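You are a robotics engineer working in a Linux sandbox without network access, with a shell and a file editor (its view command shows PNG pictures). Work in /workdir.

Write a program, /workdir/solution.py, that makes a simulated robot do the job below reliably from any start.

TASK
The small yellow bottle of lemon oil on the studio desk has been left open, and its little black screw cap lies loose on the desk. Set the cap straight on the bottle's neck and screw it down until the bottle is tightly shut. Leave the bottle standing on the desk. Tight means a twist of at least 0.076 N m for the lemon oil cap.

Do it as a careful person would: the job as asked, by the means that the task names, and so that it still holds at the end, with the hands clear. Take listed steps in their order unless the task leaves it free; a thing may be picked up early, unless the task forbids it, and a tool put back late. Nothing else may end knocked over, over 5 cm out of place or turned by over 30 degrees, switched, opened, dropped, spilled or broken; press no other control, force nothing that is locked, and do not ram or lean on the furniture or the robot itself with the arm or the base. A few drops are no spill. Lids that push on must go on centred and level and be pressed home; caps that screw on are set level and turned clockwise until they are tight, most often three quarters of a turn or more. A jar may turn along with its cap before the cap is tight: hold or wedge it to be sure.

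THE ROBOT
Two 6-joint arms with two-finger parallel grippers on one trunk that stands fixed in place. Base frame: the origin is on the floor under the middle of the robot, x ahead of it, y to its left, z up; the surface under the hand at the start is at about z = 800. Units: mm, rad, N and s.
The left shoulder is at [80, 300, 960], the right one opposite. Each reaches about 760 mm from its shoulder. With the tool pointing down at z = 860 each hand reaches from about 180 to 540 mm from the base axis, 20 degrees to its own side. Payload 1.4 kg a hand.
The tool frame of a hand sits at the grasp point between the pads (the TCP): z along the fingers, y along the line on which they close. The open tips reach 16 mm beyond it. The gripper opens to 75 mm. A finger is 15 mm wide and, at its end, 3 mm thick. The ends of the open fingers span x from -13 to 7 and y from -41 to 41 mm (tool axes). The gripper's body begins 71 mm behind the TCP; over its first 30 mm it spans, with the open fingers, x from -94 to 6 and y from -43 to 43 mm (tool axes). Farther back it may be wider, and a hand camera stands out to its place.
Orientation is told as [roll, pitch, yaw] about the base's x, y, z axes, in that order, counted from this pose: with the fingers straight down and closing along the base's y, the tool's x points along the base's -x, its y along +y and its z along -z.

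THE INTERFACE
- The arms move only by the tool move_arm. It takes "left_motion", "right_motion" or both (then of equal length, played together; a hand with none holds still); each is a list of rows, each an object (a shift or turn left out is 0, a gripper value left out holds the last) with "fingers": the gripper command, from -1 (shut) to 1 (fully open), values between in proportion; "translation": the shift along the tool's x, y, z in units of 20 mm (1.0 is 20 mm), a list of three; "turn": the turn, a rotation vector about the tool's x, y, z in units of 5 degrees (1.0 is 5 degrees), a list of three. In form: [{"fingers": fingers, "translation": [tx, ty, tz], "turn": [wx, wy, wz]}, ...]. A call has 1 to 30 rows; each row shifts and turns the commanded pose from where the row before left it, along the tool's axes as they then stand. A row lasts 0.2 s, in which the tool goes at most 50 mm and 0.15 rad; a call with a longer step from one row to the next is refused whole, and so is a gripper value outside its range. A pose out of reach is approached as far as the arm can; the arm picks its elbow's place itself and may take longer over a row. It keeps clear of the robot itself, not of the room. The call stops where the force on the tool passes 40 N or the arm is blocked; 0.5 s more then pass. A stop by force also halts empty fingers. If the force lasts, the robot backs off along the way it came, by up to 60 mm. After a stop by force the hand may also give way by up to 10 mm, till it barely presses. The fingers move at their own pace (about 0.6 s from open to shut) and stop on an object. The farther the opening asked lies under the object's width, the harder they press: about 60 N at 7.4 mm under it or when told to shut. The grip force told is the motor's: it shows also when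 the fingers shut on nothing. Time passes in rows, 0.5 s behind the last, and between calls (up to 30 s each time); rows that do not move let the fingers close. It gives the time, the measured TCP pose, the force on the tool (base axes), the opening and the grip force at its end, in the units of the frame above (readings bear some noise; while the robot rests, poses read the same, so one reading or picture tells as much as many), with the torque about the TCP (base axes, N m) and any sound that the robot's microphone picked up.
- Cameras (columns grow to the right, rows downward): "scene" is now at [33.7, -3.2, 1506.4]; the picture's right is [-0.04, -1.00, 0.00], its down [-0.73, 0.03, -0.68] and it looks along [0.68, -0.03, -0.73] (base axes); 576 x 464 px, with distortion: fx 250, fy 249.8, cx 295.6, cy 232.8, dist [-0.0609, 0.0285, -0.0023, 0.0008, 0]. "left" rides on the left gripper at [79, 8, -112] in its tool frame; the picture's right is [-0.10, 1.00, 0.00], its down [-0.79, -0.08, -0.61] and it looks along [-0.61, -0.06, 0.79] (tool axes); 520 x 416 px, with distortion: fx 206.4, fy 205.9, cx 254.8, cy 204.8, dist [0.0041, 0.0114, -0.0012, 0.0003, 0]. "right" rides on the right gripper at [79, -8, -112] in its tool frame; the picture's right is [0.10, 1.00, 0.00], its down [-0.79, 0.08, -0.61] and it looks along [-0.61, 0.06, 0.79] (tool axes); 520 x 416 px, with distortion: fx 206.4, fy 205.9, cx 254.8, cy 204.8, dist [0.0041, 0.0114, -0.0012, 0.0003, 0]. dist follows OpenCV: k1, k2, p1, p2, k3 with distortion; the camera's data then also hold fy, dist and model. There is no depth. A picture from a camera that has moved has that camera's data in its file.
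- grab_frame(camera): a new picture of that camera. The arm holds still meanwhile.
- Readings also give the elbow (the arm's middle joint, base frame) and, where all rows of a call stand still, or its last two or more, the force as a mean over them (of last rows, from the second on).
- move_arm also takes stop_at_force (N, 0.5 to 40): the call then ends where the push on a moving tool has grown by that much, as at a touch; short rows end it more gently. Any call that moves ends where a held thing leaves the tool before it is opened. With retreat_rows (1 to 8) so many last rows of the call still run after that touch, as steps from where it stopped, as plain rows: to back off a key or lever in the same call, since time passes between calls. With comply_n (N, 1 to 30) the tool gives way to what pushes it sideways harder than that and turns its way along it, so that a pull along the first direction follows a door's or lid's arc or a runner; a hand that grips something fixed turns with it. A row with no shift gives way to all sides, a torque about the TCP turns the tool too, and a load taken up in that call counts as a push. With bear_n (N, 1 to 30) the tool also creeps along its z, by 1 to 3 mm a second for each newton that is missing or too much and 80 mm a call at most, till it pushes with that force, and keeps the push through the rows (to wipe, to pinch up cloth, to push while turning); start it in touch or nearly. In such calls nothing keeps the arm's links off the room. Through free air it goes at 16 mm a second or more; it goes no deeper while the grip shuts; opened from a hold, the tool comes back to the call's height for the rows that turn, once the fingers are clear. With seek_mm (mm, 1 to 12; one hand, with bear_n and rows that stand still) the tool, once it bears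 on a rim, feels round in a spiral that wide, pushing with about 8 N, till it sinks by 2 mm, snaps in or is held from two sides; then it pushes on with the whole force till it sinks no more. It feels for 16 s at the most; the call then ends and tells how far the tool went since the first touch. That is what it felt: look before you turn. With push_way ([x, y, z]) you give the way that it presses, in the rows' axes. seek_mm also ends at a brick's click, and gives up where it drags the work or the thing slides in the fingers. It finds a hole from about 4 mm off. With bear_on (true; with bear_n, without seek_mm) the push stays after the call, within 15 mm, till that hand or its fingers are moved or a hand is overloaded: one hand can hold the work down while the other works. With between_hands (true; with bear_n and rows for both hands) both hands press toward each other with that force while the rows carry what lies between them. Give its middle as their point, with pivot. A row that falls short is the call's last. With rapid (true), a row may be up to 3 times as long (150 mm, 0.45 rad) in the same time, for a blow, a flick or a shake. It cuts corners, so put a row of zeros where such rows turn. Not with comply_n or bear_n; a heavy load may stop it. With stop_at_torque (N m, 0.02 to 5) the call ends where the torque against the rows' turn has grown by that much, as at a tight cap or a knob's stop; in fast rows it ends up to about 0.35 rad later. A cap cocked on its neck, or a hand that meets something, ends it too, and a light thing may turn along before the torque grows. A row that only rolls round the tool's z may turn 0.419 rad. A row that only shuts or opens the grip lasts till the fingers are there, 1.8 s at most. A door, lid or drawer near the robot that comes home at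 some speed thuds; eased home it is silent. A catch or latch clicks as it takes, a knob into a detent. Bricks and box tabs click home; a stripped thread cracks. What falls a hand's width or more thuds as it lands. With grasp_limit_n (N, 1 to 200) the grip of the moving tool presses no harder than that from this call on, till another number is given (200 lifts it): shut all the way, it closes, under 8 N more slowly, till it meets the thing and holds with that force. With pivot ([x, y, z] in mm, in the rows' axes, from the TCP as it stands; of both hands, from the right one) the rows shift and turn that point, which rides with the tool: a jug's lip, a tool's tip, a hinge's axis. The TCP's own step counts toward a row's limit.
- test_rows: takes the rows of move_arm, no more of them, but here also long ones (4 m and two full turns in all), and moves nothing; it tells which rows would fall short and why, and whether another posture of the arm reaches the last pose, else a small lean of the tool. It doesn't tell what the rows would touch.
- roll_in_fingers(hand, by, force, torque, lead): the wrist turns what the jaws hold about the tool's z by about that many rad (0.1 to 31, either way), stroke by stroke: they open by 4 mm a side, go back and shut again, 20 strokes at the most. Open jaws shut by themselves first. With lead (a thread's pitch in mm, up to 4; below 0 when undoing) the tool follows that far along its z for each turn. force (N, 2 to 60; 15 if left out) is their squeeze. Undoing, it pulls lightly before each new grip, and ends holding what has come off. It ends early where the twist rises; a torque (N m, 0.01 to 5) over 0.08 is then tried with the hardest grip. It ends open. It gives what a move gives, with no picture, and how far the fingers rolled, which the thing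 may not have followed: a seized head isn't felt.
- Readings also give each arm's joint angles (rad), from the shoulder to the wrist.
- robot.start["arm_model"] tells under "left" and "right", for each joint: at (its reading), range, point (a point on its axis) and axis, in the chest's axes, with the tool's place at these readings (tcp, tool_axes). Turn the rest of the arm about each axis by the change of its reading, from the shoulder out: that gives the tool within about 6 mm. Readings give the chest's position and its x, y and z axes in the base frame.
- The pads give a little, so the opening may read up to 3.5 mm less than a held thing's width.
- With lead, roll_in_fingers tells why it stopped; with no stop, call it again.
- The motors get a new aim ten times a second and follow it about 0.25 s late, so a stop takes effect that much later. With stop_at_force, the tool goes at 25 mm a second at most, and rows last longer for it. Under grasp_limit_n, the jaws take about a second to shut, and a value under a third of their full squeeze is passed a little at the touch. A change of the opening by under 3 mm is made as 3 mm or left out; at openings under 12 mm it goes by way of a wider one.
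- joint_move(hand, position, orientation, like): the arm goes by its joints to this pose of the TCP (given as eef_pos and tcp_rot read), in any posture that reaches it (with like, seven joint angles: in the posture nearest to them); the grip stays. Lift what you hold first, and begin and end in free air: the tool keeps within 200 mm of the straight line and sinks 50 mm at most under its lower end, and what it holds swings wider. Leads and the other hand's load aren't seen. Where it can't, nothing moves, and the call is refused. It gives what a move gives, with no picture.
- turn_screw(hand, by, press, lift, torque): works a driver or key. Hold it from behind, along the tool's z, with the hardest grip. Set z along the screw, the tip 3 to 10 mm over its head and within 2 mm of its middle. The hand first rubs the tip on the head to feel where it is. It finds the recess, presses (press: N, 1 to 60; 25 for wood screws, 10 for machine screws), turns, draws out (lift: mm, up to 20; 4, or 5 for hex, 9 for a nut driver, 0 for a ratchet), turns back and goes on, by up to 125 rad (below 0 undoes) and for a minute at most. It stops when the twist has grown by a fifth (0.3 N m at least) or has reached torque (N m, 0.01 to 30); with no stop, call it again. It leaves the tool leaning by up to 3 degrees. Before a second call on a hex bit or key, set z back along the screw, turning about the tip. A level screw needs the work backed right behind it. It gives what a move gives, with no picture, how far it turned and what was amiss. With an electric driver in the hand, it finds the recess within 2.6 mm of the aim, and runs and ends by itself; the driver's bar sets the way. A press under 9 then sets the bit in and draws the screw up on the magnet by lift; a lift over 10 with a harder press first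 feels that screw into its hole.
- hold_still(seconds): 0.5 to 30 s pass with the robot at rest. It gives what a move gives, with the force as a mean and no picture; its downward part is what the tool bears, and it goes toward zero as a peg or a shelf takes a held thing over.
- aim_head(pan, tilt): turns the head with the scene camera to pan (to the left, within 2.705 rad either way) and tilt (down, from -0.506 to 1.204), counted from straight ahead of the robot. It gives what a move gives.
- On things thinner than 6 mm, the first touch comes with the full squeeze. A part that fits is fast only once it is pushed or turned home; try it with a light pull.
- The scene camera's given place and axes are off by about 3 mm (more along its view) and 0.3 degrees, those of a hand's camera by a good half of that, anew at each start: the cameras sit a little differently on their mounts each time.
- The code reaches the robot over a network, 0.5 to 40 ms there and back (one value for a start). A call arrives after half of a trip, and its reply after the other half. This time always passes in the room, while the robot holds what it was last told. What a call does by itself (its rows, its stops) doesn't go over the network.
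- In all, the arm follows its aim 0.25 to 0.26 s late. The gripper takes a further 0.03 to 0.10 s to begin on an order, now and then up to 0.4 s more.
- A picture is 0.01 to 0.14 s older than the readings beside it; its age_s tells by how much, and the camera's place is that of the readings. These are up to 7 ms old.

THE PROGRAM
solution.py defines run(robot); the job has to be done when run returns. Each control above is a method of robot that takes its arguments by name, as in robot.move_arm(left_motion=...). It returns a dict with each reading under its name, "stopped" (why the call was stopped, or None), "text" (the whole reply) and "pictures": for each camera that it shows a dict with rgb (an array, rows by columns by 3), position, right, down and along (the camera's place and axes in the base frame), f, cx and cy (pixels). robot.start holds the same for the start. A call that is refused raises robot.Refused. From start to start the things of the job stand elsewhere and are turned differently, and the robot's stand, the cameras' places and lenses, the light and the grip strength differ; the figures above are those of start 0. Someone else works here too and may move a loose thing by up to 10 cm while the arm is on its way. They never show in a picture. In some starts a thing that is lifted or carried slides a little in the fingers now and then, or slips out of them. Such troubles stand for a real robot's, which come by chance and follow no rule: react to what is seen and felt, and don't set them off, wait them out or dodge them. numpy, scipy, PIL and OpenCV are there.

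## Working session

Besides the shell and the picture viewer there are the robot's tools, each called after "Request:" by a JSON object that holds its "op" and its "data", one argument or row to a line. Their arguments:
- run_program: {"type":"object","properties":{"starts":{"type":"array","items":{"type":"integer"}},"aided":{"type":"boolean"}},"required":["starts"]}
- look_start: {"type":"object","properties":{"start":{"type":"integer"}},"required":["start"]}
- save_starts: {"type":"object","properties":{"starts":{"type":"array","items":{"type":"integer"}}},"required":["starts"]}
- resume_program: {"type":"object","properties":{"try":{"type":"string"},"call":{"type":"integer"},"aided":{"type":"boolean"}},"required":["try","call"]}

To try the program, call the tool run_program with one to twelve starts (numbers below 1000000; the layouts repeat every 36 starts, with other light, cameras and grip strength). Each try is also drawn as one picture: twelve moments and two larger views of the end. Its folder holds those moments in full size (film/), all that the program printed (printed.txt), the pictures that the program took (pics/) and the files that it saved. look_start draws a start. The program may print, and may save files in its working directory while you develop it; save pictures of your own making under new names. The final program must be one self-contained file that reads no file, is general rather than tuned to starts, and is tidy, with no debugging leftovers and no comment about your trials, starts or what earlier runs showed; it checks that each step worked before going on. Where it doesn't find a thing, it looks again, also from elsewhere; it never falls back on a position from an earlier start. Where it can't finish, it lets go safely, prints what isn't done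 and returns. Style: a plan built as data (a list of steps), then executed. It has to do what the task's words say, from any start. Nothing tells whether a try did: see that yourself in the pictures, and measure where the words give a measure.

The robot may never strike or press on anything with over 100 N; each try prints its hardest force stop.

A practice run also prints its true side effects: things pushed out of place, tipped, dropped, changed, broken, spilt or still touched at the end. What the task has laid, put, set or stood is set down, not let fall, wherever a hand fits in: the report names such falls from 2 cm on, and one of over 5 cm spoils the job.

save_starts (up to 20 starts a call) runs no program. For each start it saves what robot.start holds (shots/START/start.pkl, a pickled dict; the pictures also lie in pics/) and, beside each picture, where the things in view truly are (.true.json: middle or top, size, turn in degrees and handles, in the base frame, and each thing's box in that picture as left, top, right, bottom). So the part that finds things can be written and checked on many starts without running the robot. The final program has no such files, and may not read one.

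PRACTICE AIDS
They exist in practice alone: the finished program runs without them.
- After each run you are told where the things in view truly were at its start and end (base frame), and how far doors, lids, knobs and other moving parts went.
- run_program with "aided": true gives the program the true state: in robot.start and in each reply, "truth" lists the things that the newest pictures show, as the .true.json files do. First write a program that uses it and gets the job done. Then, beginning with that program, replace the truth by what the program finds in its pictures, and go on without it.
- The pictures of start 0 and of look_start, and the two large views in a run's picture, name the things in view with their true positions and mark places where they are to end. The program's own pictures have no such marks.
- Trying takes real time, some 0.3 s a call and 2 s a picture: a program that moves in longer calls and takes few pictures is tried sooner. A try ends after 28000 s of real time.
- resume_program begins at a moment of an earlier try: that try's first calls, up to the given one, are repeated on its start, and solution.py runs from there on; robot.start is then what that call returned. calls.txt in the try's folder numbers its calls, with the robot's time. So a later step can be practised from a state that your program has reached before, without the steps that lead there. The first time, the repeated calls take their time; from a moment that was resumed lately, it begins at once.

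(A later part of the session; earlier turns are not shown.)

View /workdir/pics/o.png

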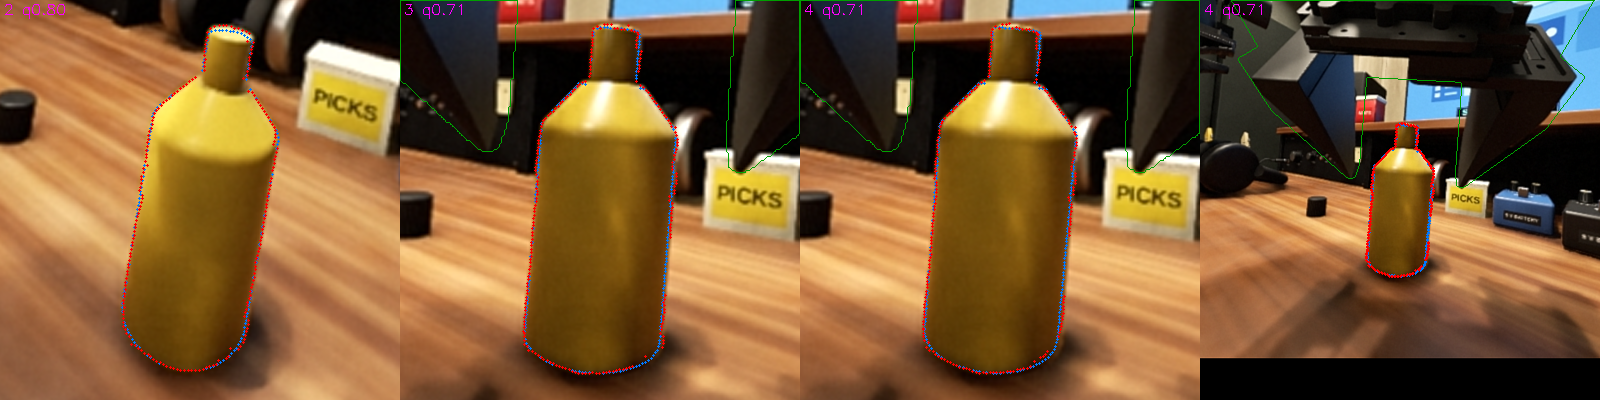

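```bash
cd /workdir; ls; cat mk.sh; wc -l src/*; cat src/a_vision.py
```

```text
cal.py
e1.py
e10.py
e11.py
e12.py
e2.py
e3.py
e4.py
e5.py
e6.py
e7.py
e8.py
e9.py
fr.py
fr2.py
g.py
k2.py
kin.py
kp.py
last.sh
lib.py
mk.sh
mont.py
ov.py
ovl.py
pics
runs
sh.py
shots
solution.py
src
start0
t_free.py
t_scene.py
tab.py
vis.py
#!/bin/bash
cd /workdir
if [ "$1" = final ]; then cat src/a_vision.py src/b_arm.py src/c_job.py > solution.py
else cat src/a_vision.py src/b_arm.py src/c_job.py src/z_dev.py $1 > solution.py; fi
python -c "import ast;ast.parse(open('/workdir/solution.py').read())"
  244 src/a_vision.py
  149 src/b_arm.py
  273 src/c_job.py
   53 src/z_dev.py
  719 total
"""Screw the black cap onto the lemon oil bottle.

The right hand stands the bottle where the left hand can work upright above it.
The left hand sets the cap on the neck by its own camera, runs it down in
strokes and tightens it while it presses the bottle onto the desk.
Units: mm, N, N m; angles in degrees.
"""
from collections import namedtuple

import cv2
import numpy as np
from scipy.ndimage import gaussian_filter1d, map_coordinates
from scipy.spatial.transform import Rotation

DESK = 800.0
UP = np.array([0.0, 0.0, 1.0])


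# ---------------------------------------------------------------- geometry

def unit(vector):
    return vector / np.linalg.norm(vector, axis=-1, keepdims=True)


def heading(yaw):
    return np.array([np.cos(np.radians(yaw)), np.sin(np.radians(yaw)), 0.0])


def tipped(axis):
    """The shortest rotation that takes the vertical to this axis."""
    return Rotation.align_vectors([axis], [UP])[0].as_matrix()


def angle_between(a, b):
    return np.degrees(np.arccos(np.clip(unit(a) @ unit(b), -1, 1)))


def square(middle, reach, pitch):
    """A level grid of points around the middle."""
    marks = np.arange(-reach, reach + 1, pitch)
    x, y = np.meshgrid(marks, marks)
    return middle + np.column_stack([x.ravel(), y.ravel(), np.zeros(x.size)])


def nearest_on_way(start, end, points):
    way = end - start
    share = np.clip((points - start) @ way / max(way @ way, 1e-6), 0, 1)
    return start + np.multiply.outer(share, way)


def level_distance(a, b):
    return np.linalg.norm((a - b)[..., :2], axis=-1)


class Pose(namedtuple('Pose', 'foot axis')):
    """Where a round thing is: the middle of its bottom, and its axis."""

    def at(self, height):
        return self.foot + height * self.axis

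    def carry(self, points):
        return self.foot + points @ tipped(self.axis).T


class Shape:
    """A round thing made of convex parts, each a list of (radius, height)."""

    def __init__(self, name, colour, lone, *parts):
        self.name, self.colour, self.lone = name, colour, lone
        self.radius, self.body = parts[0][0][0], parts[0][1][1]
        self.height = parts[-1][-1][1]
        ring = np.array([heading(yaw) for yaw in range(0, 360, 6)])
        self.parts = [np.vstack([r * ring + h * UP for r, h in part]) for part in parts]

    def solids(self, pose):
        return [pose.carry(part) for part in self.parts]


BOTTLE = Shape('bottle', 'yellow', 0.5, [(23, 0), (23, 71), (11.5, 85)], [(8, 85), (8, 104)])
CAP = Shape('cap', 'black', 1.5, [(11, 0), (11, 22)])
DESK_PITCH = 4
DESK_GRID = square(np.array([460, -40, DESK]), 280, DESK_PITCH)


# ------------------------------------------------------------------ vision

class View:
    """One picture with its camera, and what in it is hidden by the own hand."""

    def __init__(self, picture, lean=np.eye(3), pivot=np.zeros(3)):
        self.rgb = picture['rgb'].astype(np.float32)
        self.origin = pivot + lean @ (np.array(picture['position']) - pivot)
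        axes = [picture['right'], picture['down'], picture['along']]
        self.axes = Rotation.from_matrix(axes).as_matrix() @ lean.T
        self.focal = np.array([picture['f'], picture.get('fy', picture['f'])])
        self.centre = np.array([picture['cx'], picture['cy']])
        self.distortion = picture.get('dist', [0] * 5)
        self.hidden = np.zeros(self.rgb.shape[:2], np.uint8)
        r, g, b = cv2.split(cv2.GaussianBlur(self.rgb, (0, 0), 0.7))
        warmth = np.log(np.maximum(r - b, 0) + 12)
        self.maps = {'yellow': np.clip((2 * g - r - b) / (r + g + b + 30) / 0.15, -0.3, 1),
                     'black': (np.log(100) - warmth) / 1.5}

    def project(self, points):
        local = (points - self.origin) @ self.axes.T
        flat = local[..., :2] / np.maximum(local[..., 2:], 1)
        x, y = np.moveaxis(np.clip(flat, -2, 2), -1, 0)
        k1, k2, p1, p2, k3 = self.distortion
        rr = x * x + y * y
        gain = 1 + rr * (k1 + rr * (k2 + rr * k3))
        bent = [x * gain + 2 * p1 * x * y + p2 * (rr + 2 * x * x),
                y * gain + 2 * p2 * x * y + p1 * (rr + 2 * y * y)]
        return np.stack(bent, -1) * self.focal + self.centre

    def mask(self, solids, margin):
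        """The pixels covered by convex solids, each given by its corners."""
        mask = np.zeros_like(self.hidden)
        for corners in solids:
            hull = cv2.convexHull(np.round(self.project(corners)).astype(np.int32))
            cv2.fillConvexPoly(mask, hull, 1)
        return cv2.dilate(mask, cv2.getStructuringElement(cv2.MORPH_ELLIPSE, (2 * margin + 1,) * 2))


def sample(image, pixels, outside=0.0):
    where = [pixels[..., 1], pixels[..., 0]]
    return map_coordinates(image, where, output=np.float32, order=1, cval=outside)


def search(view, shape, feet):
    """How well the shape, standing upright, shows at each of these places."""
    sight = unit(feet + shape.body / 2 * UP - view.origin)
    across = unit(np.cross(sight, UP))
    frames = np.stack([across, np.cross(UP, across), np.cross(across, sight), 0 * sight + UP], 1)
    r, h, gap = shape.radius, shape.body, 6
    inside = [(s * r, 0, 0, level * h) for s in (-0.6, 0, 0.6) for level in (0.2, 0.5, 0.8)]
    inside += [(s * r, -0.5 * r, 0, 0.1 * h) for s in (-0.4, 0.4)]
    inside += [(s * r, 0.2 * r, 0, h) for s in (-0.4, 0.4)]
    around = [(s * (r + gap), 0, 0, level * h) for s in (-1, 1) for level in (0, 0.5, 1)]
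    around += [(x * (r + gap), -y * r, -y * gap, 0) for x, y, _ in map(heading, (45, 90, 135))]
    around += [(x * (r + gap), y * r, y * gap, h) for x, y, _ in map(heading, (45, 135))]
    around += [(0, r, gap, shape.height)]

    def colours(offsets):
        pixels = view.project(feet[:, None] + np.array(offsets) @ frames)
        seen = sample(view.hidden, pixels, outside=1) < 0.5
        return np.ma.array(sample(view.maps[shape.colour], pixels), mask=~seen)

    inner, outer = colours(inside), colours(around)
    score = inner.mean(1) - outer.mean(1) - shape.lone * outer.std(1)
    return np.where((inner.count(1) >= 9) & (outer.count(1) >= 7), score.filled(-1), -1)


def outline(view, shape, pose, hidden):
    """Visible points of the silhouette, in the shape's frame, with their normals in the picture."""
    points, normals = [], []
    for part in shape.parts:
        pixels = view.project(pose.carry(part))
        hull = cv2.convexHull(pixels.astype(np.float32), returnPoints=False)[:, 0]
        hull = np.append(hull, hull[0])
        edges = np.diff(pixels[hull], axis=0)
        run = np.append(0, np.cumsum(np.linalg.norm(edges, axis=1)))
        marks = np.arange(0.5, run[-1], 1.5)
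        local = np.column_stack([np.interp(marks, run, column) for column in part[hull].T])
        normal = unit(edges[np.searchsorted(run, marks) - 1] @ [[0, -1], [1, 0]])
        others = view.mask([pose.carry(other) for other in shape.parts if other is not part], 1)
        seen = sample(hidden | others, view.project(pose.carry(local)), outside=1) < 0.5
        points.append(local[seen])
        normals.append(normal[seen])
    return np.vstack(points), np.vstack(normals)


def find_edges(view, shape, pixels, normals, reach):
    """How far out along each normal the shape's edge lies, and how clear it is (0 to 1)."""
    steps = np.arange(-reach - 2, reach + 2.01, 0.25)
    lines = pixels[:, None] + steps[:, None] * normals[:, None]
    colour = np.stack([sample(channel, lines) for channel in cv2.split(view.rgb)], -1)
    slope = np.linalg.norm(gaussian_filter1d(colour, 2.5, axis=1, order=1), axis=-1) * 4
    member = sample(view.maps[shape.colour], lines)
    drop = np.clip(member[:, :-16] - member[:, 16:], 0, 0.6) / 0.6
    before, here, after = slope[:, 7:-9], slope[:, 8:-8], slope[:, 9:-7]
    clarity = ((here >= before) & (here > after)) * drop * here / (here + 8)
    best = np.arange(len(pixels)), clarity.argmax(1)
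    bend = np.maximum(2 * here - before - after, 1e-3)[best]
    shift = np.clip((after - before)[best] / bend / 2, -0.5, 0.5)
    return steps[8:-8][best[1]] + 0.25 * shift, clarity[best]


def fit(view, shape, guess, spread, covered=()):
    """Refine a pose by the silhouette; gives it with the share of the outline that agrees.

    spread tells how far off the guess may be: sideways, in height and in tilt.
    """
    def placed(change):
        return Pose(guess.foot + change[:3], unit(guess.axis + np.append(change[3:], 0)))

    hidden = view.hidden | view.mask(covered, 2)
    prior = np.diag(np.array([spread[0], spread[0], spread[1], *np.radians([spread[2]] * 2)]) ** -2.0)
    change = np.zeros(5)
    for reach in (7, 5, 3, 2, 1.5):
        points, normals = outline(view, shape, placed(change), hidden)
        if len(points) < 12:
            return guess, 0.0
        pixels = view.project(placed(change).carry(points))
        offsets, clarity = find_edges(view, shape, pixels, normals, reach)
        edges = pixels + offsets[:, None] * normals

        def misses(trial):
            return np.sum((view.project(placed(trial).carry(points)) - edges) * normals, axis=1)

        miss = misses(change)
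        slopes = np.column_stack([(misses(change + d) - miss) / 1e-3 for d in 1e-3 * np.eye(5)])
        for _ in range(6):
            weighted = slopes.T * clarity / (1 + (miss / (0.25 * reach)) ** 2)
            step = -np.linalg.solve(weighted @ slopes + prior, weighted @ miss + prior @ change)
            change, miss = change + step, miss + slopes @ step
    return placed(change), np.mean((np.abs(miss) < 0.8) & (clarity > 0.1))


def find(view, shape, feet, spread, covered=()):
    """The pose of the shape, if it stands at one of these places, else None."""
    scores = search(view, shape, feet)
    best, best_merit = None, 0.2
    for _ in range(3):
        foot, score = feet[scores.argmax()], scores.max()
        if score <= best_merit:
            break
        pose, support = fit(view, shape, Pose(foot, UP), spread, covered)
        if score * support > best_merit:
            best, best_merit = pose, score * support
        scores = np.where(level_distance(feet, foot) < 1.5 * shape.radius, -1, scores)
    return best


def free_room(view, bottle, cap):
    """For each point of DESK_GRID, the distance to the desk's edge or to any other thing."""
    ours = view.mask(BOTTLE.solids(bottle) + (CAP.solids(cap) if cap else []), 3)
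    pixels = view.project(DESK_GRID)
    warmth = sample(view.rgb[..., 0] - view.rgb[..., 2], pixels)
    wood = warmth > 0.45 * np.percentile(warmth, 70)
    side = int(np.sqrt(len(DESK_GRID)))
    free = (wood | (sample(ours, pixels) > 0)).reshape(side, side).astype(np.uint8)
    room = cv2.distanceTransform(free, cv2.DIST_L2, 5) * DESK_PITCH
    patches = cv2.connectedComponents((room > 20).astype(np.uint8))[1].ravel()
    return room.ravel() * (patches == patches[room.argmax()])
```

```bash
cd /workdir; cat src/b_arm.py; cat src/z_dev.py; cat last.sh; cat ovl.py
```

```text
# -------------------------------------------------------------------- arms

class Trouble(Exception):
    """A step did not have the effect that it should have."""


DOWNWARD = np.diag([-1.0, 1.0, -1.0])
FULL_OPENING = 75


def facing(yaw, lean=0):
    """Tool axes: fingers down, leaning out toward yaw, with the camera on the other side."""
    return Rotation.from_euler('yz', [-lean, yaw], degrees=True).as_matrix() @ DOWNWARD


class Arm:
    """One soft arm. It is steered from its readings, levelled by what its camera sees."""

    def __init__(self, robot, side):
        self.robot, self.side, self.reading = robot, side, robot.start
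        shoulder = np.add(robot.start['arm_model'][side]['point'][0], robot.start['chest position'])
        self.base = np.array([*shoulder[:2], DESK])
        self.levelling = np.eye(3)
        self.holding = None

    def read(self, name):
        return np.array(self.reading[f'{self.side}_{name}'], float)

    @property
    def position(self):
        return self.read('eef_pos')

    @property
    def read_axes(self):
        return Rotation.from_euler('xyz', self.read('tcp_rot')).as_matrix() @ DOWNWARD

    @property
    def axes(self):
        return self.levelling @ self.read_axes

    def reach(self, points):
        return level_distance(points, self.base)

    def bearing(self, point):
        x, y, _ = point - self.base
        return np.degrees(np.arctan2(y, x))

    def ahead(self, yaw, reach, height):
        return self.base + reach * heading(yaw) + height * UP

    def play(self, rows, **options):
        try:
            self.reading = self.robot.move_arm(**{f'{self.side}_motion': rows}, **options)
        except self.robot.Refused as refusal:
            raise Trouble(f'the {self.side} arm refused a move: {refusal}')
        if self.holding and not self.holds(self.holding):
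            lost, self.holding = self.holding, None
            raise Trouble(f'the {lost.name} is not in the fingers')
        if self.reading['stopped']:
            raise Trouble(f'the {self.side} arm was stopped: {self.reading["stopped"]}')

    def holds(self, shape):
        return -4.5 < self.read('gripper_width') - 2 * shape.radius < 3

    def shift(self, offset, turn=np.zeros(3), pace=20, **options):
        """Shift the commanded pose in the base frame, and turn it about the tool's axes."""
        count = int(max(np.linalg.norm(offset) / pace, np.linalg.norm(turn) / 0.1)) + 1
        axes, rows = self.read_axes, []
        for _ in range(count):
            rows.append({'translation': list(offset @ axes / count / 20),
                         'turn': list(np.degrees(turn) / count / 5)})
            axes = axes @ Rotation.from_rotvec(turn / count).as_matrix()
        for first in range(0, count, 30):
            self.play(rows[first:first + 30], **options)

    def turn_to(self, axes):
        return Rotation.from_matrix(self.axes.T @ axes).as_rotvec()

    def move(self, position, axes, pace=20):
        self.shift(position - self.position, self.turn_to(axes), pace)
        if np.linalg.norm(position - self.position) > 30:
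            raise Trouble(f'the {self.side} arm fell short of its way')

    def settle(self, position, axes, within=1.5, pace=20):
        """Move, then take out what friction and sag have left."""
        self.move(position, axes, pace)
        added = np.zeros(3)
        for _ in range(12):
            miss = position - self.position
            if np.linalg.norm(miss) < within or np.linalg.norm(added) > 20:
                break
            self.shift(miss, self.turn_to(axes))
            added += miss
        if np.linalg.norm(position - self.position) > within + 3:
            raise Trouble(f'the {self.side} arm does not get to its place')

    def lower(self, place, axes, floor, step=2.5, within=1.5):
        """Go straight down at this place until something bears the tool, or to the floor.

        A touch shows in the command running ahead of the tool. Tells whether it touched.
        """
        lag = least_lag = 0.0
        for _ in range(80):
            height = self.position[2]
            if height <= floor:
                return False
            miss = (place - self.position) * [1, 1, 0]
            down = step * np.clip(1.5 - np.linalg.norm(miss) / within, 0.1, 1)
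            self.shift(miss - down * UP, self.turn_to(axes))
            lag += down - (height - self.position[2])
            least_lag = min(lag, least_lag)
            if lag - least_lag > TOUCH_LAG:
                self.shift((lag - least_lag) * UP)
                return True
        raise Trouble(f'the {self.side} arm does not come down')

    def open(self, width=FULL_OPENING):
        self.holding = None
        self.play([{'fingers': 2 * width / FULL_OPENING - 1}])

    def grip(self, shape, force):
        self.play([{'fingers': -1}, {}, {}], grasp_limit_n=force)
        if not self.holds(shape):
            raise Trouble(f'the fingers missed the {shape.name}')
        self.holding = shape

    def look(self):
        self.play([{}])
        picture = self.robot.grab_frame(camera=self.side)['pictures'][self.side]
        view = View(picture, self.levelling, self.position)
        half = self.read('gripper_width') / 2
        fingers = [[(x, side * (half + y), z) for x, y, z in FINGER] for side in (-1, 1)]
        view.hidden = view.mask([self.position + np.array(corners) @ self.axes.T
                                 for corners in fingers + [PALM]], 3)
        return view

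    def level_by(self, bottle):
        """The standing bottle shows the true vertical. Gives its pose after the correction."""
        back = tipped(bottle.axis).T
        self.levelling = back @ self.levelling
        return Pose(self.position + back @ (bottle.foot - self.position), UP)


TOUCH_LAG = 6.0
FINGER = [(5, 0, 14), (-5, 0, 14), (5, 3, 14), (-5, 3, 14), (6, 0, -70), (6, 26, -45), (6, 26, -70),
          (-60, 0, -30), (-85, 0, -45), (-85, 26, -45), (-85, 0, -70)]
PALM = [(x, y, z) for x in (-94, 8) for y in (-50, 50) for z in (-68, -100)]


# ======================= development logging =======================
import builtins, pickle, functools, traceback
np.set_printoptions(precision=1, suppress=True, linewidth=170)
_f = open('log.txt', 'w'); _L = {'pics': [], 'fits': []}; _S = {'calls': 0, 'truth': ''}
def _log(*a): builtins.print(*a, file=_f, flush=True)
def print(*a): builtins.print(*a); _log('PRINT', *a)
class _Proxy:
    def __init__(s, r): s._r = r; s.start = r.start; s.Refused = r.Refused
    def __getattr__(s, n):
        f = getattr(s._r, n)
        def g(**k):
            _S['calls'] += 1; r = f(**k)
            if n == 'grab_frame':
                t = {x['name'][10:]: x for x in r.get('truth') or [] if 'lemon' in x['name']}
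                _L['pics'].append((k['camera'], r['pictures'][k['camera']], t))
                _log(f" pic{len(_L['pics'])-1} @{_S['calls']} {k['camera']}", *[f"{a[0]}{[int(c) for c in v['centre']]} t{v['tilt']} y{int(v['yaw'])}" for a, v in t.items()])
            elif 'text' in r:
                e = [l for l in r['text'].split('\n') if not l.startswith(('left_', 'right_', 'chest', 'head', 'time', 'left joints', 'right joints'))]
                if e and 'bear_n' not in k and n == 'move_arm': _log('   !', ' | '.join(x[:200] for x in e))
                _L.setdefault('moves', []).append((_S['calls'], n, k, {a: b for a, b in r.items() if a not in ('pictures', 'truth', 'arm_model')}))
            return r
        return g
_fit = fit
def fit(view, shape, guess, spread, covered=()):
    p, q = _fit(view, shape, guess, spread, covered)
    _L['fits'].append(dict(pic=len(_L['pics']) - 1, shape=shape.name, guess=tuple(guess), spread=spread, covered=covered, pose=tuple(p), q=q, origin=view.origin, axes=view.axes, hidden=np.packbits(view.hidden)))
    if _L['pics'][-1][0] != 'scene' or q > .5: _log(f"    fit{len(_L['fits'])-1} {shape.name} {p.foot} ax{np.degrees(p.axis[:2])} q{q:.2f}")
    return p, q
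def _wrap(cls, name, show):
    f = getattr(cls, name)
    @functools.wraps(f)
    def g(s, *a, **k):
        c = _S['calls']; r = f(s, *a, **k); _log(f"  {name} @{c}-{_S['calls']}", show(s, r, *a, **k)); return r
    setattr(cls, name, g)
_wrap(Arm, 'lower', lambda s, r, *a, **k: f'{r} {s.position} F{s.read("ft_force")}')
_wrap(Arm, 'grip', lambda s, r, *a, **k: f'{s.side} {s.position} w{s.read("gripper_width")} lev{np.degrees(s.levelling[:2, 2])}')
_wrap(Job, 'see_capped_bottle', lambda s, r: f'{r:.2f}')
_wrap(Job, 'see_held_cap', lambda s, r, v: f'tool {(r.foot - s.left.position) @ s.left.axes} tcp {s.left.position}')
def _tw(s, r, *a, **k):
    m = [x for x in _L['moves'] if x[1] == 'move_arm'][-26:]
    return f'{r:.3f} Tz ' + ' '.join(('*' if 'bear_n' in x[2] else '') + str(round(100 * x[3]['left_ft_torque'][2])) for x in m)
_wrap(Job, 'stroke', _tw)
def _step(name, f):
    def g(job): _log('==', name, '@', _S['calls']); return f(job)
    return g
PLAN = [(p[0], _step(p[0], p[1]), *p[2:]) for p in PLAN]
_run = run
def run(robot):
    try: _run(_Proxy(robot))
    except Exception: _log(traceback.format_exc()); raise
    finally: pickle.dump(_L, open('log.pkl', 'wb'))
#!/bin/bash
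d=$(ls -d /workdir/runs/* | tail -1); echo $d; cut -c1-${1:-200} $d/log.txt; tail -1 $d/calls.txt
import pickle,sys,glob
sys.path.insert(0,'src')
from a_vision import *
def load(run):
    d=sorted(glob.glob(f'runs/{int(run):03d}_*'))[0]; return pickle.load(open(d+'/log.pkl','rb'))
def view_of(L,F):
    v=View(L['pics'][F['pic']][1]);v.origin,v.axes=F['origin'],F['axes'];v.hidden=np.unpackbits(F['hidden']).reshape(v.hidden.shape);return v
def tile(L,i,size=400,refit=False,span=None,marks=True):
    F=L['fits'][i];v=view_of(L,F);sh=BOTTLE if F['shape']=='bottle' else CAP;pose=Pose(*F['pose']);q=F['q']
    if refit: pose,q=fit(v,sh,Pose(*F['guess']),F['spread'],F['covered'])
    al=v.project(np.vstack(sh.solids(pose)));m=(al.min(0)+al.max(0))/2;k=size/(span or (np.ptp(al,axis=0).max()+24))
    sg=1 if L['pics'][F['pic']][0]=='scene' else -1
    M=np.array([[sg*k,0,size/2-sg*k*m[0]],[0,sg*k,size/2-sg*k*m[1]]]);im=cv2.warpAffine(v.rgb.astype(np.uint8),M,(size,size),flags=cv2.INTER_CUBIC)
    hid=v.hidden|v.mask(F['covered'],2)
    if marks:
        cs,_=cv2.findContours(cv2.warpAffine(hid*255,M,(size,size))//128,cv2.RETR_LIST,cv2.CHAIN_APPROX_NONE);cv2.drawContours(im,cs,-1,(0,160,0),1)
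        P,N=outline(v,sh,pose,hid);uv=v.project(pose.carry(P));o,c=find_edges(v,sh,uv,N,2)
        for p in uv: cv2.circle(im,tuple(np.round(M@np.r_[p,1]).astype(int)),1,(0,120,255),-1)
        for p,w in zip(uv+o[:,None]*N,c):
            if w>.1: cv2.circle(im,tuple(np.round(M@np.r_[p,1]).astype(int)),1,(255,0,0),-1)
    cv2.putText(im,f'{i} q{q:.2f}',(3,14),0,.5,(255,0,255),1);return im
def sheet(T,n=4):
    T=T+[T[0]*0]*(-len(T)%n) if len(T)>n else T
    cv2.imwrite('pics/o.png',np.vstack([np.hstack(T[k:k+n]) for k in range(0,len(T),n)])[...,::-1])
if __name__=='__main__':
    T=[]
    for a in sys.argv[1:]:
        run,idx,*o=a.split(':');L=load(run);o=o[0] if o else ''
        T+=[tile(L,int(i),refit='r' in o,span=400 if 'w' in o else None,marks='n' not in o) for i in idx.split(',')]
    sheet(T)
```

```bash
cd /workdir; cat src/c_job.py
```

```text
# --------------------------------------------------------------------- job

Grasp = namedtuple('Grasp', 'height depth opening force looks')
GRASPS = {BOTTLE: Grasp(height=48, depth=-8, opening=75, force=30, looks=(110, 45)),
          CAP: Grasp(height=13.5, depth=9, opening=48, force=40, looks=(80, 28))}

PARK = {'left': (-10, 235, 160), 'right': (13, 220, 145)}
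BOTTLE_LEAN = 50
UPRIGHT_REACH = 432
CARRY_HEIGHT = 20
SEAT = 89.0
SET_ROLL, FIRST_ROLL, LAST_ROLL = 80, 98, 23
RUN_PRESS, TIGHT_PRESS = 8, 25
SURE_TWIST = 0.13


class Job:
    def __init__(self, robot):
        self.robot = robot
        self.left, self.right = Arm(robot, 'left'), Arm(robot, 'right')
        self.bottle = self.cap = self.room = None
        self.capped = False
        self.aside = 0.0

    # Finding things

    def views(self):
        for pan, tilt in ((0, 1.0), (-0.4, 0.85), (0.4, 1.15)):
            self.robot.aim_head(pan=pan, tilt=tilt)
            yield View(self.robot.grab_frame(camera='scene')['pictures']['scene'])

    def survey(self):
        for view in self.views():
            self.bottle = find(view, BOTTLE, DESK_GRID, (10, 0.5, 0.2))
            if not self.bottle:
                continue
            self.cap = None if self.left.holding else find(view, CAP, DESK_GRID, (10, 0.5, 0.2))
            self.room = free_room(view, self.bottle, self.cap)
            self.capped = bool(find(view, CAP, square(self.bottle.at(SEAT), 6, 2), (10, 3, 0.2)))
            if self.cap or self.capped or self.left.holding:
                return
        raise Trouble(f'the {"cap" if self.bottle else "bottle"} is not to be seen')

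    def locate(self, arm, shape, foot):
        view = arm.look()
        pose = find(view, shape, square(foot, 30, 2), (10, 8, 4 if shape is BOTTLE else 2))
        if not pose:
            raise Trouble(f'the {shape.name} is not where it was')
        return arm.level_by(pose) if shape is BOTTLE else pose

    # Handling things

    def park(self, arm):
        yaw, reach, height = PARK[arm.side]
        if np.linalg.norm(arm.position - arm.ahead(yaw, reach, height)) < 20:
            return
        now = arm.bearing(arm.position)
        rise = max(DESK + height - 10 - arm.position[2], 0)
        arm.shift(rise * UP - 0.3 * rise * heading(now))
        arm.move(arm.ahead(now, min(arm.reach(arm.position), 300), height), facing(now, 10))
        arm.move(arm.ahead(yaw, reach, height), facing(yaw))

    def take(self, arm, shape, pose, lean):
        """Come in along the arm's own line, look twice on the way, and grip."""
        grasp, yaw = GRASPS[shape], arm.bearing(pose.foot)
        axes, back = facing(yaw, lean), -facing(yaw, 0.6 * lean)[:, 2]

        def place(distance):
            return pose.at(grasp.height) - grasp.depth * axes[:, 2] + distance * back

        arm.open(grasp.opening)
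        if arm.reach(arm.position) < 280:
            arm.move(arm.ahead(yaw, 260, 150), facing(yaw, lean / 3))
            arm.move(arm.ahead(yaw, min(arm.reach(place(110)), 330 + 3 * lean), 150), axes)
        for distance in grasp.looks:
            arm.settle(place(distance), axes, within=3 if distance > 50 else 1.5)
            if shape is CAP and distance > 50:
                bottle = find(arm.look(), BOTTLE, square(self.bottle.foot, 30, 3), (10, 8, 4))
                if bottle:
                    self.bottle = arm.level_by(bottle)
            pose = self.locate(arm, shape, pose.foot * [1, 1, 0] + DESK * UP)
        arm.settle(place(0), axes, within=1, pace=10)
        arm.grip(shape, grasp.force)

    def carry(self, arm, stops, lean):
        """Carry the held thing low over the desk along these points, and stand it at the last."""
        standing = arm.position[2]
        height = (standing + CARRY_HEIGHT) * UP
        arm.settle(arm.position + CARRY_HEIGHT * UP, arm.axes, within=3, pace=10)
        for stop in stops:
            start, goal = arm.position, stop * [1, 1, 0] + height
            for place in np.linspace(start, goal, int(level_distance(start, goal) / 50) + 2)[1:]:
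                arm.move(place, facing(arm.bearing(place), lean), pace=10)
        self.set_down(arm, standing)
        back = -facing(arm.bearing(arm.position), 0.6 * lean)[:, 2]
        arm.shift(60 * back, pace=10)

    def set_down(self, arm, standing):
        place, axes = arm.position, arm.axes
        arm.shift(-10 * UP, pace=5)
        if not arm.lower(place, axes, standing - 25):
            raise Trouble(f'the {arm.holding.name} does not meet the desk')
        arm.open(GRASPS[arm.holding].opening)

    def margin(self, feet):
        """How well each of these places suits the bottle; above 0 it will do."""
        cells = [level_distance(DESK_GRID, foot).argmin() for foot in feet]
        margins = [(self.room[cells] - 30) / 25, (UPRIGHT_REACH - self.left.reach(feet)) / 30]
        if self.cap:
            yaw = self.left.bearing(self.cap.foot)
            lane = self.left.ahead(yaw, 240, 0), self.cap.foot + 50 * heading(yaw)
            margins.append((level_distance(feet, nearest_on_way(*lane, feet)) - 68) / 35)
        return np.min(margins, axis=0)

    # The steps of the plan

    def look_over_desk(self):
        self.park(self.left)
        self.park(self.right)
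        self.survey()

    def bring_bottle(self):
        start = self.bottle.foot
        if self.margin(start[None])[0] > 0.1:
            return
        spots = DESK_GRID[np.abs(self.left.reach(DESK_GRID) - 390) < 40]
        merit = np.minimum(self.margin(spots), 1) - level_distance(spots, start) / 2000
        stops = [spots[merit.argmax()]]
        if self.cap:
            passing = nearest_on_way(start, stops[0], self.cap.foot) - self.cap.foot
            if np.linalg.norm(passing) < 60:
                stops.insert(0, self.cap.foot + 80 * unit(passing))
        stops[-1] = stops[-1] + 6 * heading(self.right.bearing(stops[-1]))
        self.take(self.right, BOTTLE, self.bottle, BOTTLE_LEAN)
        self.carry(self.right, stops, BOTTLE_LEAN)
        self.look_over_desk()
        if self.margin(self.bottle.foot[None])[0] < -0.2:
            raise Trouble('the bottle does not stand within reach and clear of the cap')

    def bring_cap(self):
        arm = self.left
        if not self.cap or arm.reach(self.cap.foot) < UPRIGHT_REACH:
            return
        lean = np.clip((arm.reach(self.cap.foot) - 400) / 5.3, 10, 50)
        spot = arm.ahead(arm.bearing(self.cap.foot), 410, 0)
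        self.take(arm, CAP, self.cap, lean)
        self.carry(arm, [spot], lean)
        self.cap = Pose(spot, UP)

    def pick_cap(self):
        if self.cap:
            self.take(self.left, CAP, self.cap, 0)
            self.cap = None

    def see_held_cap(self, view):
        arm = self.left
        foot = arm.position + arm.axes @ [0, 0, GRASPS[CAP].depth + GRASPS[CAP].height]
        cap, support = fit(view, CAP, Pose(foot, -arm.axes[:, 2]), (4, 3, 2))
        if support < 0.5:
            raise Trouble('the cap does not sit well in the fingers')
        self.aside = (cap.foot - arm.position) @ arm.axes[:, 1]
        return cap

    def set_cap(self):
        if self.capped:
            return
        arm, neck = self.left, BOTTLE.height
        yaw = arm.bearing(self.bottle.foot) + SET_ROLL
        axes = facing(yaw)
        now = arm.bearing(arm.position)
        arm.settle(arm.ahead(now, min(arm.reach(arm.position), 385), neck + 42), facing(now), within=4)
        arm.settle(self.bottle.at(neck + 40) + 25 * heading(yaw), axes, within=3)
        bottle = self.locate(arm, BOTTLE, self.bottle.foot * [1, 1, 0] + DESK * UP)
        for attempt in range(6):
            for _ in range(5):
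                view = arm.look()
                cap = self.see_held_cap(view)
                bottle, support = fit(view, BOTTLE, bottle, (3, 3, 0.5), CAP.solids(cap))
                if support < 0.4:
                    raise Trouble('the bottle is not where it was')
                bottle = Pose(bottle.at(neck) - neck * UP, UP)
                miss = bottle.at(neck + 8) - cap.foot
                if level_distance(miss, 0) < 0.5 and abs(miss[2]) < 3:
                    break
                arm.settle(arm.position + miss, axes, within=0.4, pace=10)
            place = arm.position + miss
            rim = place[2] - 8
            if not arm.lower(place, axes, rim - 4, step=1.2, within=0.4):
                arm.lower(place, axes, rim - 25, step=2.5, within=0.8)
            if abs(arm.position[2] - (rim - neck + SEAT)) < 4:
                self.capped = True
                self.bottle = bottle
                arm.open(GRASPS[CAP].opening)
                return
            arm.settle(place + 4 * UP, axes, within=2, pace=5)
        raise Trouble('the cap does not go onto the neck')

    def see_capped_bottle(self):
        """The cap's pose, and how high its rim stands on the bottle."""
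        arm = self.left
        view = arm.look()
        cover = CAP.solids(Pose(self.bottle.at(SEAT - 1.5), UP))
        bottle, support = fit(view, BOTTLE, self.bottle, (5, 5, 1), cover)
        cap, cap_support = fit(view, CAP, Pose(bottle.at(SEAT - 1.5), bottle.axis), (0.5, 3, 1))
        if min(support, cap_support) < 0.4:
            raise Trouble('the capped bottle is not where it was')
        self.bottle = arm.level_by(bottle)
        return (cap.foot - bottle.foot) @ bottle.axis

    def stroke(self, press, step, enough=np.inf):
        """One clockwise stroke of the cap. Gives the greatest lasting twist."""
        arm = self.left
        home = arm.bearing(self.bottle.foot)

        def place(roll):
            return self.bottle.at(SEAT + 20) - self.aside * facing(home + roll)[:, 1]

        arm.open(GRASPS[CAP].opening)
        arm.settle(place(FIRST_ROLL) + 10 * UP, facing(home + FIRST_ROLL + 10), within=3, pace=10)
        self.see_capped_bottle()
        idle = []
        for roll in FIRST_ROLL + np.array([8, 6, 4, 2, 0]):
            arm.move(place(roll), facing(home + roll))
            idle.append(arm.read('ft_torque')[2])
        arm.settle(place(FIRST_ROLL), facing(home + FIRST_ROLL), within=0.7)
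        arm.grip(CAP, 60)
        middle, twists = arm.position, [0.0] * 3
        arm.play([{}] * int(4 + press / 2), bear_n=press)
        for roll in np.arange(FIRST_ROLL - step, LAST_ROLL - 0.1, -step):
            arm.shift((middle - arm.position) * [0.5, 0.5, 0], arm.turn_to(facing(home + roll)), bear_n=press)
            twists.append(arm.read('ft_torque')[2] - np.mean(idle))
            if np.mean(twists[-4:]) > enough:
                break
        arm.play([{}] * int(4 + press / 2), bear_n=1)
        arm.open(GRASPS[CAP].opening)
        return np.convolve(twists, np.ones(4) / 4, 'valid').max()

    def run_cap_down(self):
        for _ in range(3):
            self.stroke(RUN_PRESS, 12.5)

    def tighten_cap(self):
        for _ in range(5):
            if self.stroke(TIGHT_PRESS, 3.75, SURE_TWIST) > SURE_TWIST:
                return
        raise Trouble('the twist does not rise')

    def withdraw(self):
        self.left.shift(12 * UP, pace=5)
        self.see_capped_bottle()
        self.look_over_desk()


PLAN = [('look over the desk', Job.look_over_desk),
        ('stand the bottle within upright reach', Job.bring_bottle),
        ('stand the cap within upright reach', Job.bring_cap),
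        ('pick the cap up', Job.pick_cap),
        ('set the cap on the neck', Job.set_cap),
        ('run the cap down', Job.run_cap_down),
        ('tighten the cap', Job.tighten_cap),
        ('withdraw', Job.withdraw)]


def run(robot):
    job = Job(robot)
    for name, action in PLAN:
        try:
            action(job)
        except Trouble as trouble:
            print(f'Could not {name}: {trouble}.')
            return
```

```bash
cd /workdir; sed -i 's/return -4.5 < self.read(.gripper_width.) - 2 \* shape.radius < 3/return 0.8 < self.read('"'"'gripper_width'"'"') \/ (2 * shape.radius) < 1.13/' src/b_arm.py; grep -n "def holds" -A2 src/b_arm.py; ./mk.sh; ./last.sh
```

```text
64:    def holds(self, shape):
65-        return 0.8 < self.read('gripper_width') / (2 * shape.radius) < 1.13
66-
/workdir/runs/018_start13
== look over the desk @ 0
 pic0 @8 scene b[408, -105, 852] t0 y142 c[430, 40, 811] t0 y-90
    fit0 bottle [ 403.6 -102.6  800. ] ax[0. 0.] q0.73
    fit1 cap [426.3  42.7 800. ] ax[-0. -0.] q1.00
== stand the bottle within upright reach @ 8
 pic1 @15 right b[408, -105, 852] t0 y142 c[430, 40, 811] t0 y-90
    fit2 bottle [ 402.2 -100.   787.9] ax[ 0.6 -5.6] q0.80
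 pic2 @19 right b[408, -105, 852] t0 y142 c[430, 40, 811] t0 y-90
    fit3 bottle [ 407.6 -108.8  789.7] ax[2.3 1. ] q0.71
    fit4 bottle [ 409.4 -107.3  789.5] ax[-0.6 -1.3] q0.71
  grip @26-27 right [ 416.2 -104.2  833.1] w42.5 lev[-2.9  4.7]
PRINT Could not stand the bottle within upright reach: the bottle is not in the fingers.
30 34.7 s move_arm
```

Request:
{"op": "run_program", "data": {
  "starts": [13],
  "aided": true
}}

```text
start 13: the program ran to its end; ended at 316 s after 393 calls; force stops 0; side effects: lemon oil/cap is still touched; picture: runs/019_start13/film.png
truly, at the start (base frame, mm): lemon oil bottle middle [408.0, -105.0, 852.0], turned 142.0 degrees; headphones middle [421.0, 295.0, 842.0], turned -70.0 degrees; headphone lead middle [395.0, 473.0, 808.0]; chorus pedal footswitch middle [596.0, -167.0, 847.0], slid to -0.0 (shut 0.0, open 4.0); gate pedal middle [600.0, -245.0, 820.0], turned -95.0 degrees; microphone boom middle [415.0, -405.0, 1027.0], turned to -0.0 degrees (shut -5.0, open 45.0); left control key middle [267.0, 186.0, 678.0], slid to -0.0 (shut 0.0, open 2.0); gate pedal level knob middle [635.0, -233.0, 848.0], turned to 108.0 degrees (shut 0.0, open 270.0); gate pedal depth knob middle [633.0, -263.0, 848.0], turned to 108.0 degrees (shut 0.0, open 270.0); left alt key middle [267.0, 157.0, 678.0], slid to -0.0 (shut 0.0, open 2.0); chorus pedal middle [630.0, -165.0, 820.0], turned -86.0 degrees; pick box lid middle [620.0, -85.0, 849.0], turned -78.0 degrees; preamp power switch middle [632.0, -340.0, 911.0], turned to 38.0 degrees (shut 0.0, open 38.0); lemon oil cap middle [430.0, 40.0, 811.0], turned -90.0 degrees; pick box middle [620.0, -85.0, 823.0], turned -78.0 degrees; chorus pedal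 depth knob middle [665.0, -178.0, 848.0], turned to 108.0 degrees (shut 0.0, open 270.0)
truly, at the end (base frame, mm): lemon oil bottle middle [311.0, -9.0, 852.0], turned 155.0 degrees; lemon oil cap middle [309.0, -10.0, 929.0], turned -24.0 degrees; microphone boom middle [415.0, -405.0, 1027.0], turned to -0.0 degrees (shut -5.0, open 45.0); right alt key middle [267.0, -16.0, 678.0], slid to -0.0 (shut 0.0, open 2.0); right control key middle [267.0, -46.0, 678.0], slid to -0.0 (shut 0.0, open 2.0); computer keyboard middle [309.0, 20.0, 667.0], turned -90.0 degrees; space bar middle [267.0, 60.0, 678.0], slid to -0.0 (shut 0.0, open 2.0); gate pedal footswitch middle [566.0, -242.0, 847.0], slid to -0.0 (shut 0.0, open 4.0); left alt key middle [267.0, 157.0, 678.0], slid to -0.0 (shut 0.0, open 2.0); headphones middle [421.0, 295.0, 842.0], turned -70.0 degrees; left control key middle [267.0, 186.0, 678.0], slid to -0.0 (shut 0.0, open 2.0); pick box lid middle [620.0, -85.0, 849.0], turned -78.0 degrees; chorus pedal footswitch middle [596.0, -167.0, 847.0], slid to -0.0 (shut 0.0, open 4.0); pick box middle [620.0, -85.0, 823.0], turned -78.0 degrees; gate pedal middle [600.0, -245.0, 820.0], turned -95.0 degrees; keyboard tray middle [500.0, -62.0, 649.0], slid to 0.0 (shut 0.0, open 260.0)
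truly, parts that move: chorus pedal footswitch slides from 0 (shut) to 4 (open) mm: -0 at the start, -0 to -0 on the way, -0 at the end; microphone boom turns from -5 (shut) to 45 (open) degrees: -0 at the start, -0 to -0 on the way, -0 at the end; left control key slides from 0 (shut) to 2 (open) mm: -0 at the start, -0 to -0 on the way, -0 at the end; gate pedal level knob turns from 0 (shut) to 270 (open) degrees: 108 at the start, 108 to 108 on the way, 108 at the end; gate pedal depth knob turns from 0 (shut) to 270 (open) degrees: 108 at the start, 108 to 108 on the way, 108 at the end; left alt key slides from 0 (shut) to 2 (open) mm: -0 at the start, -0 to -0 on the way, -0 at the end; preamp power switch turns from 0 (shut) to 38 (open) degrees: 38 at the start, 38 to 38 on the way, 38 at the end; chorus pedal depth knob turns from 0 (shut) to 270 (open) degrees: 108 at the start, 108 to 108 on the way, 108 at the end
Could not set the cap on the neck: the cap does not go onto the neck.
```

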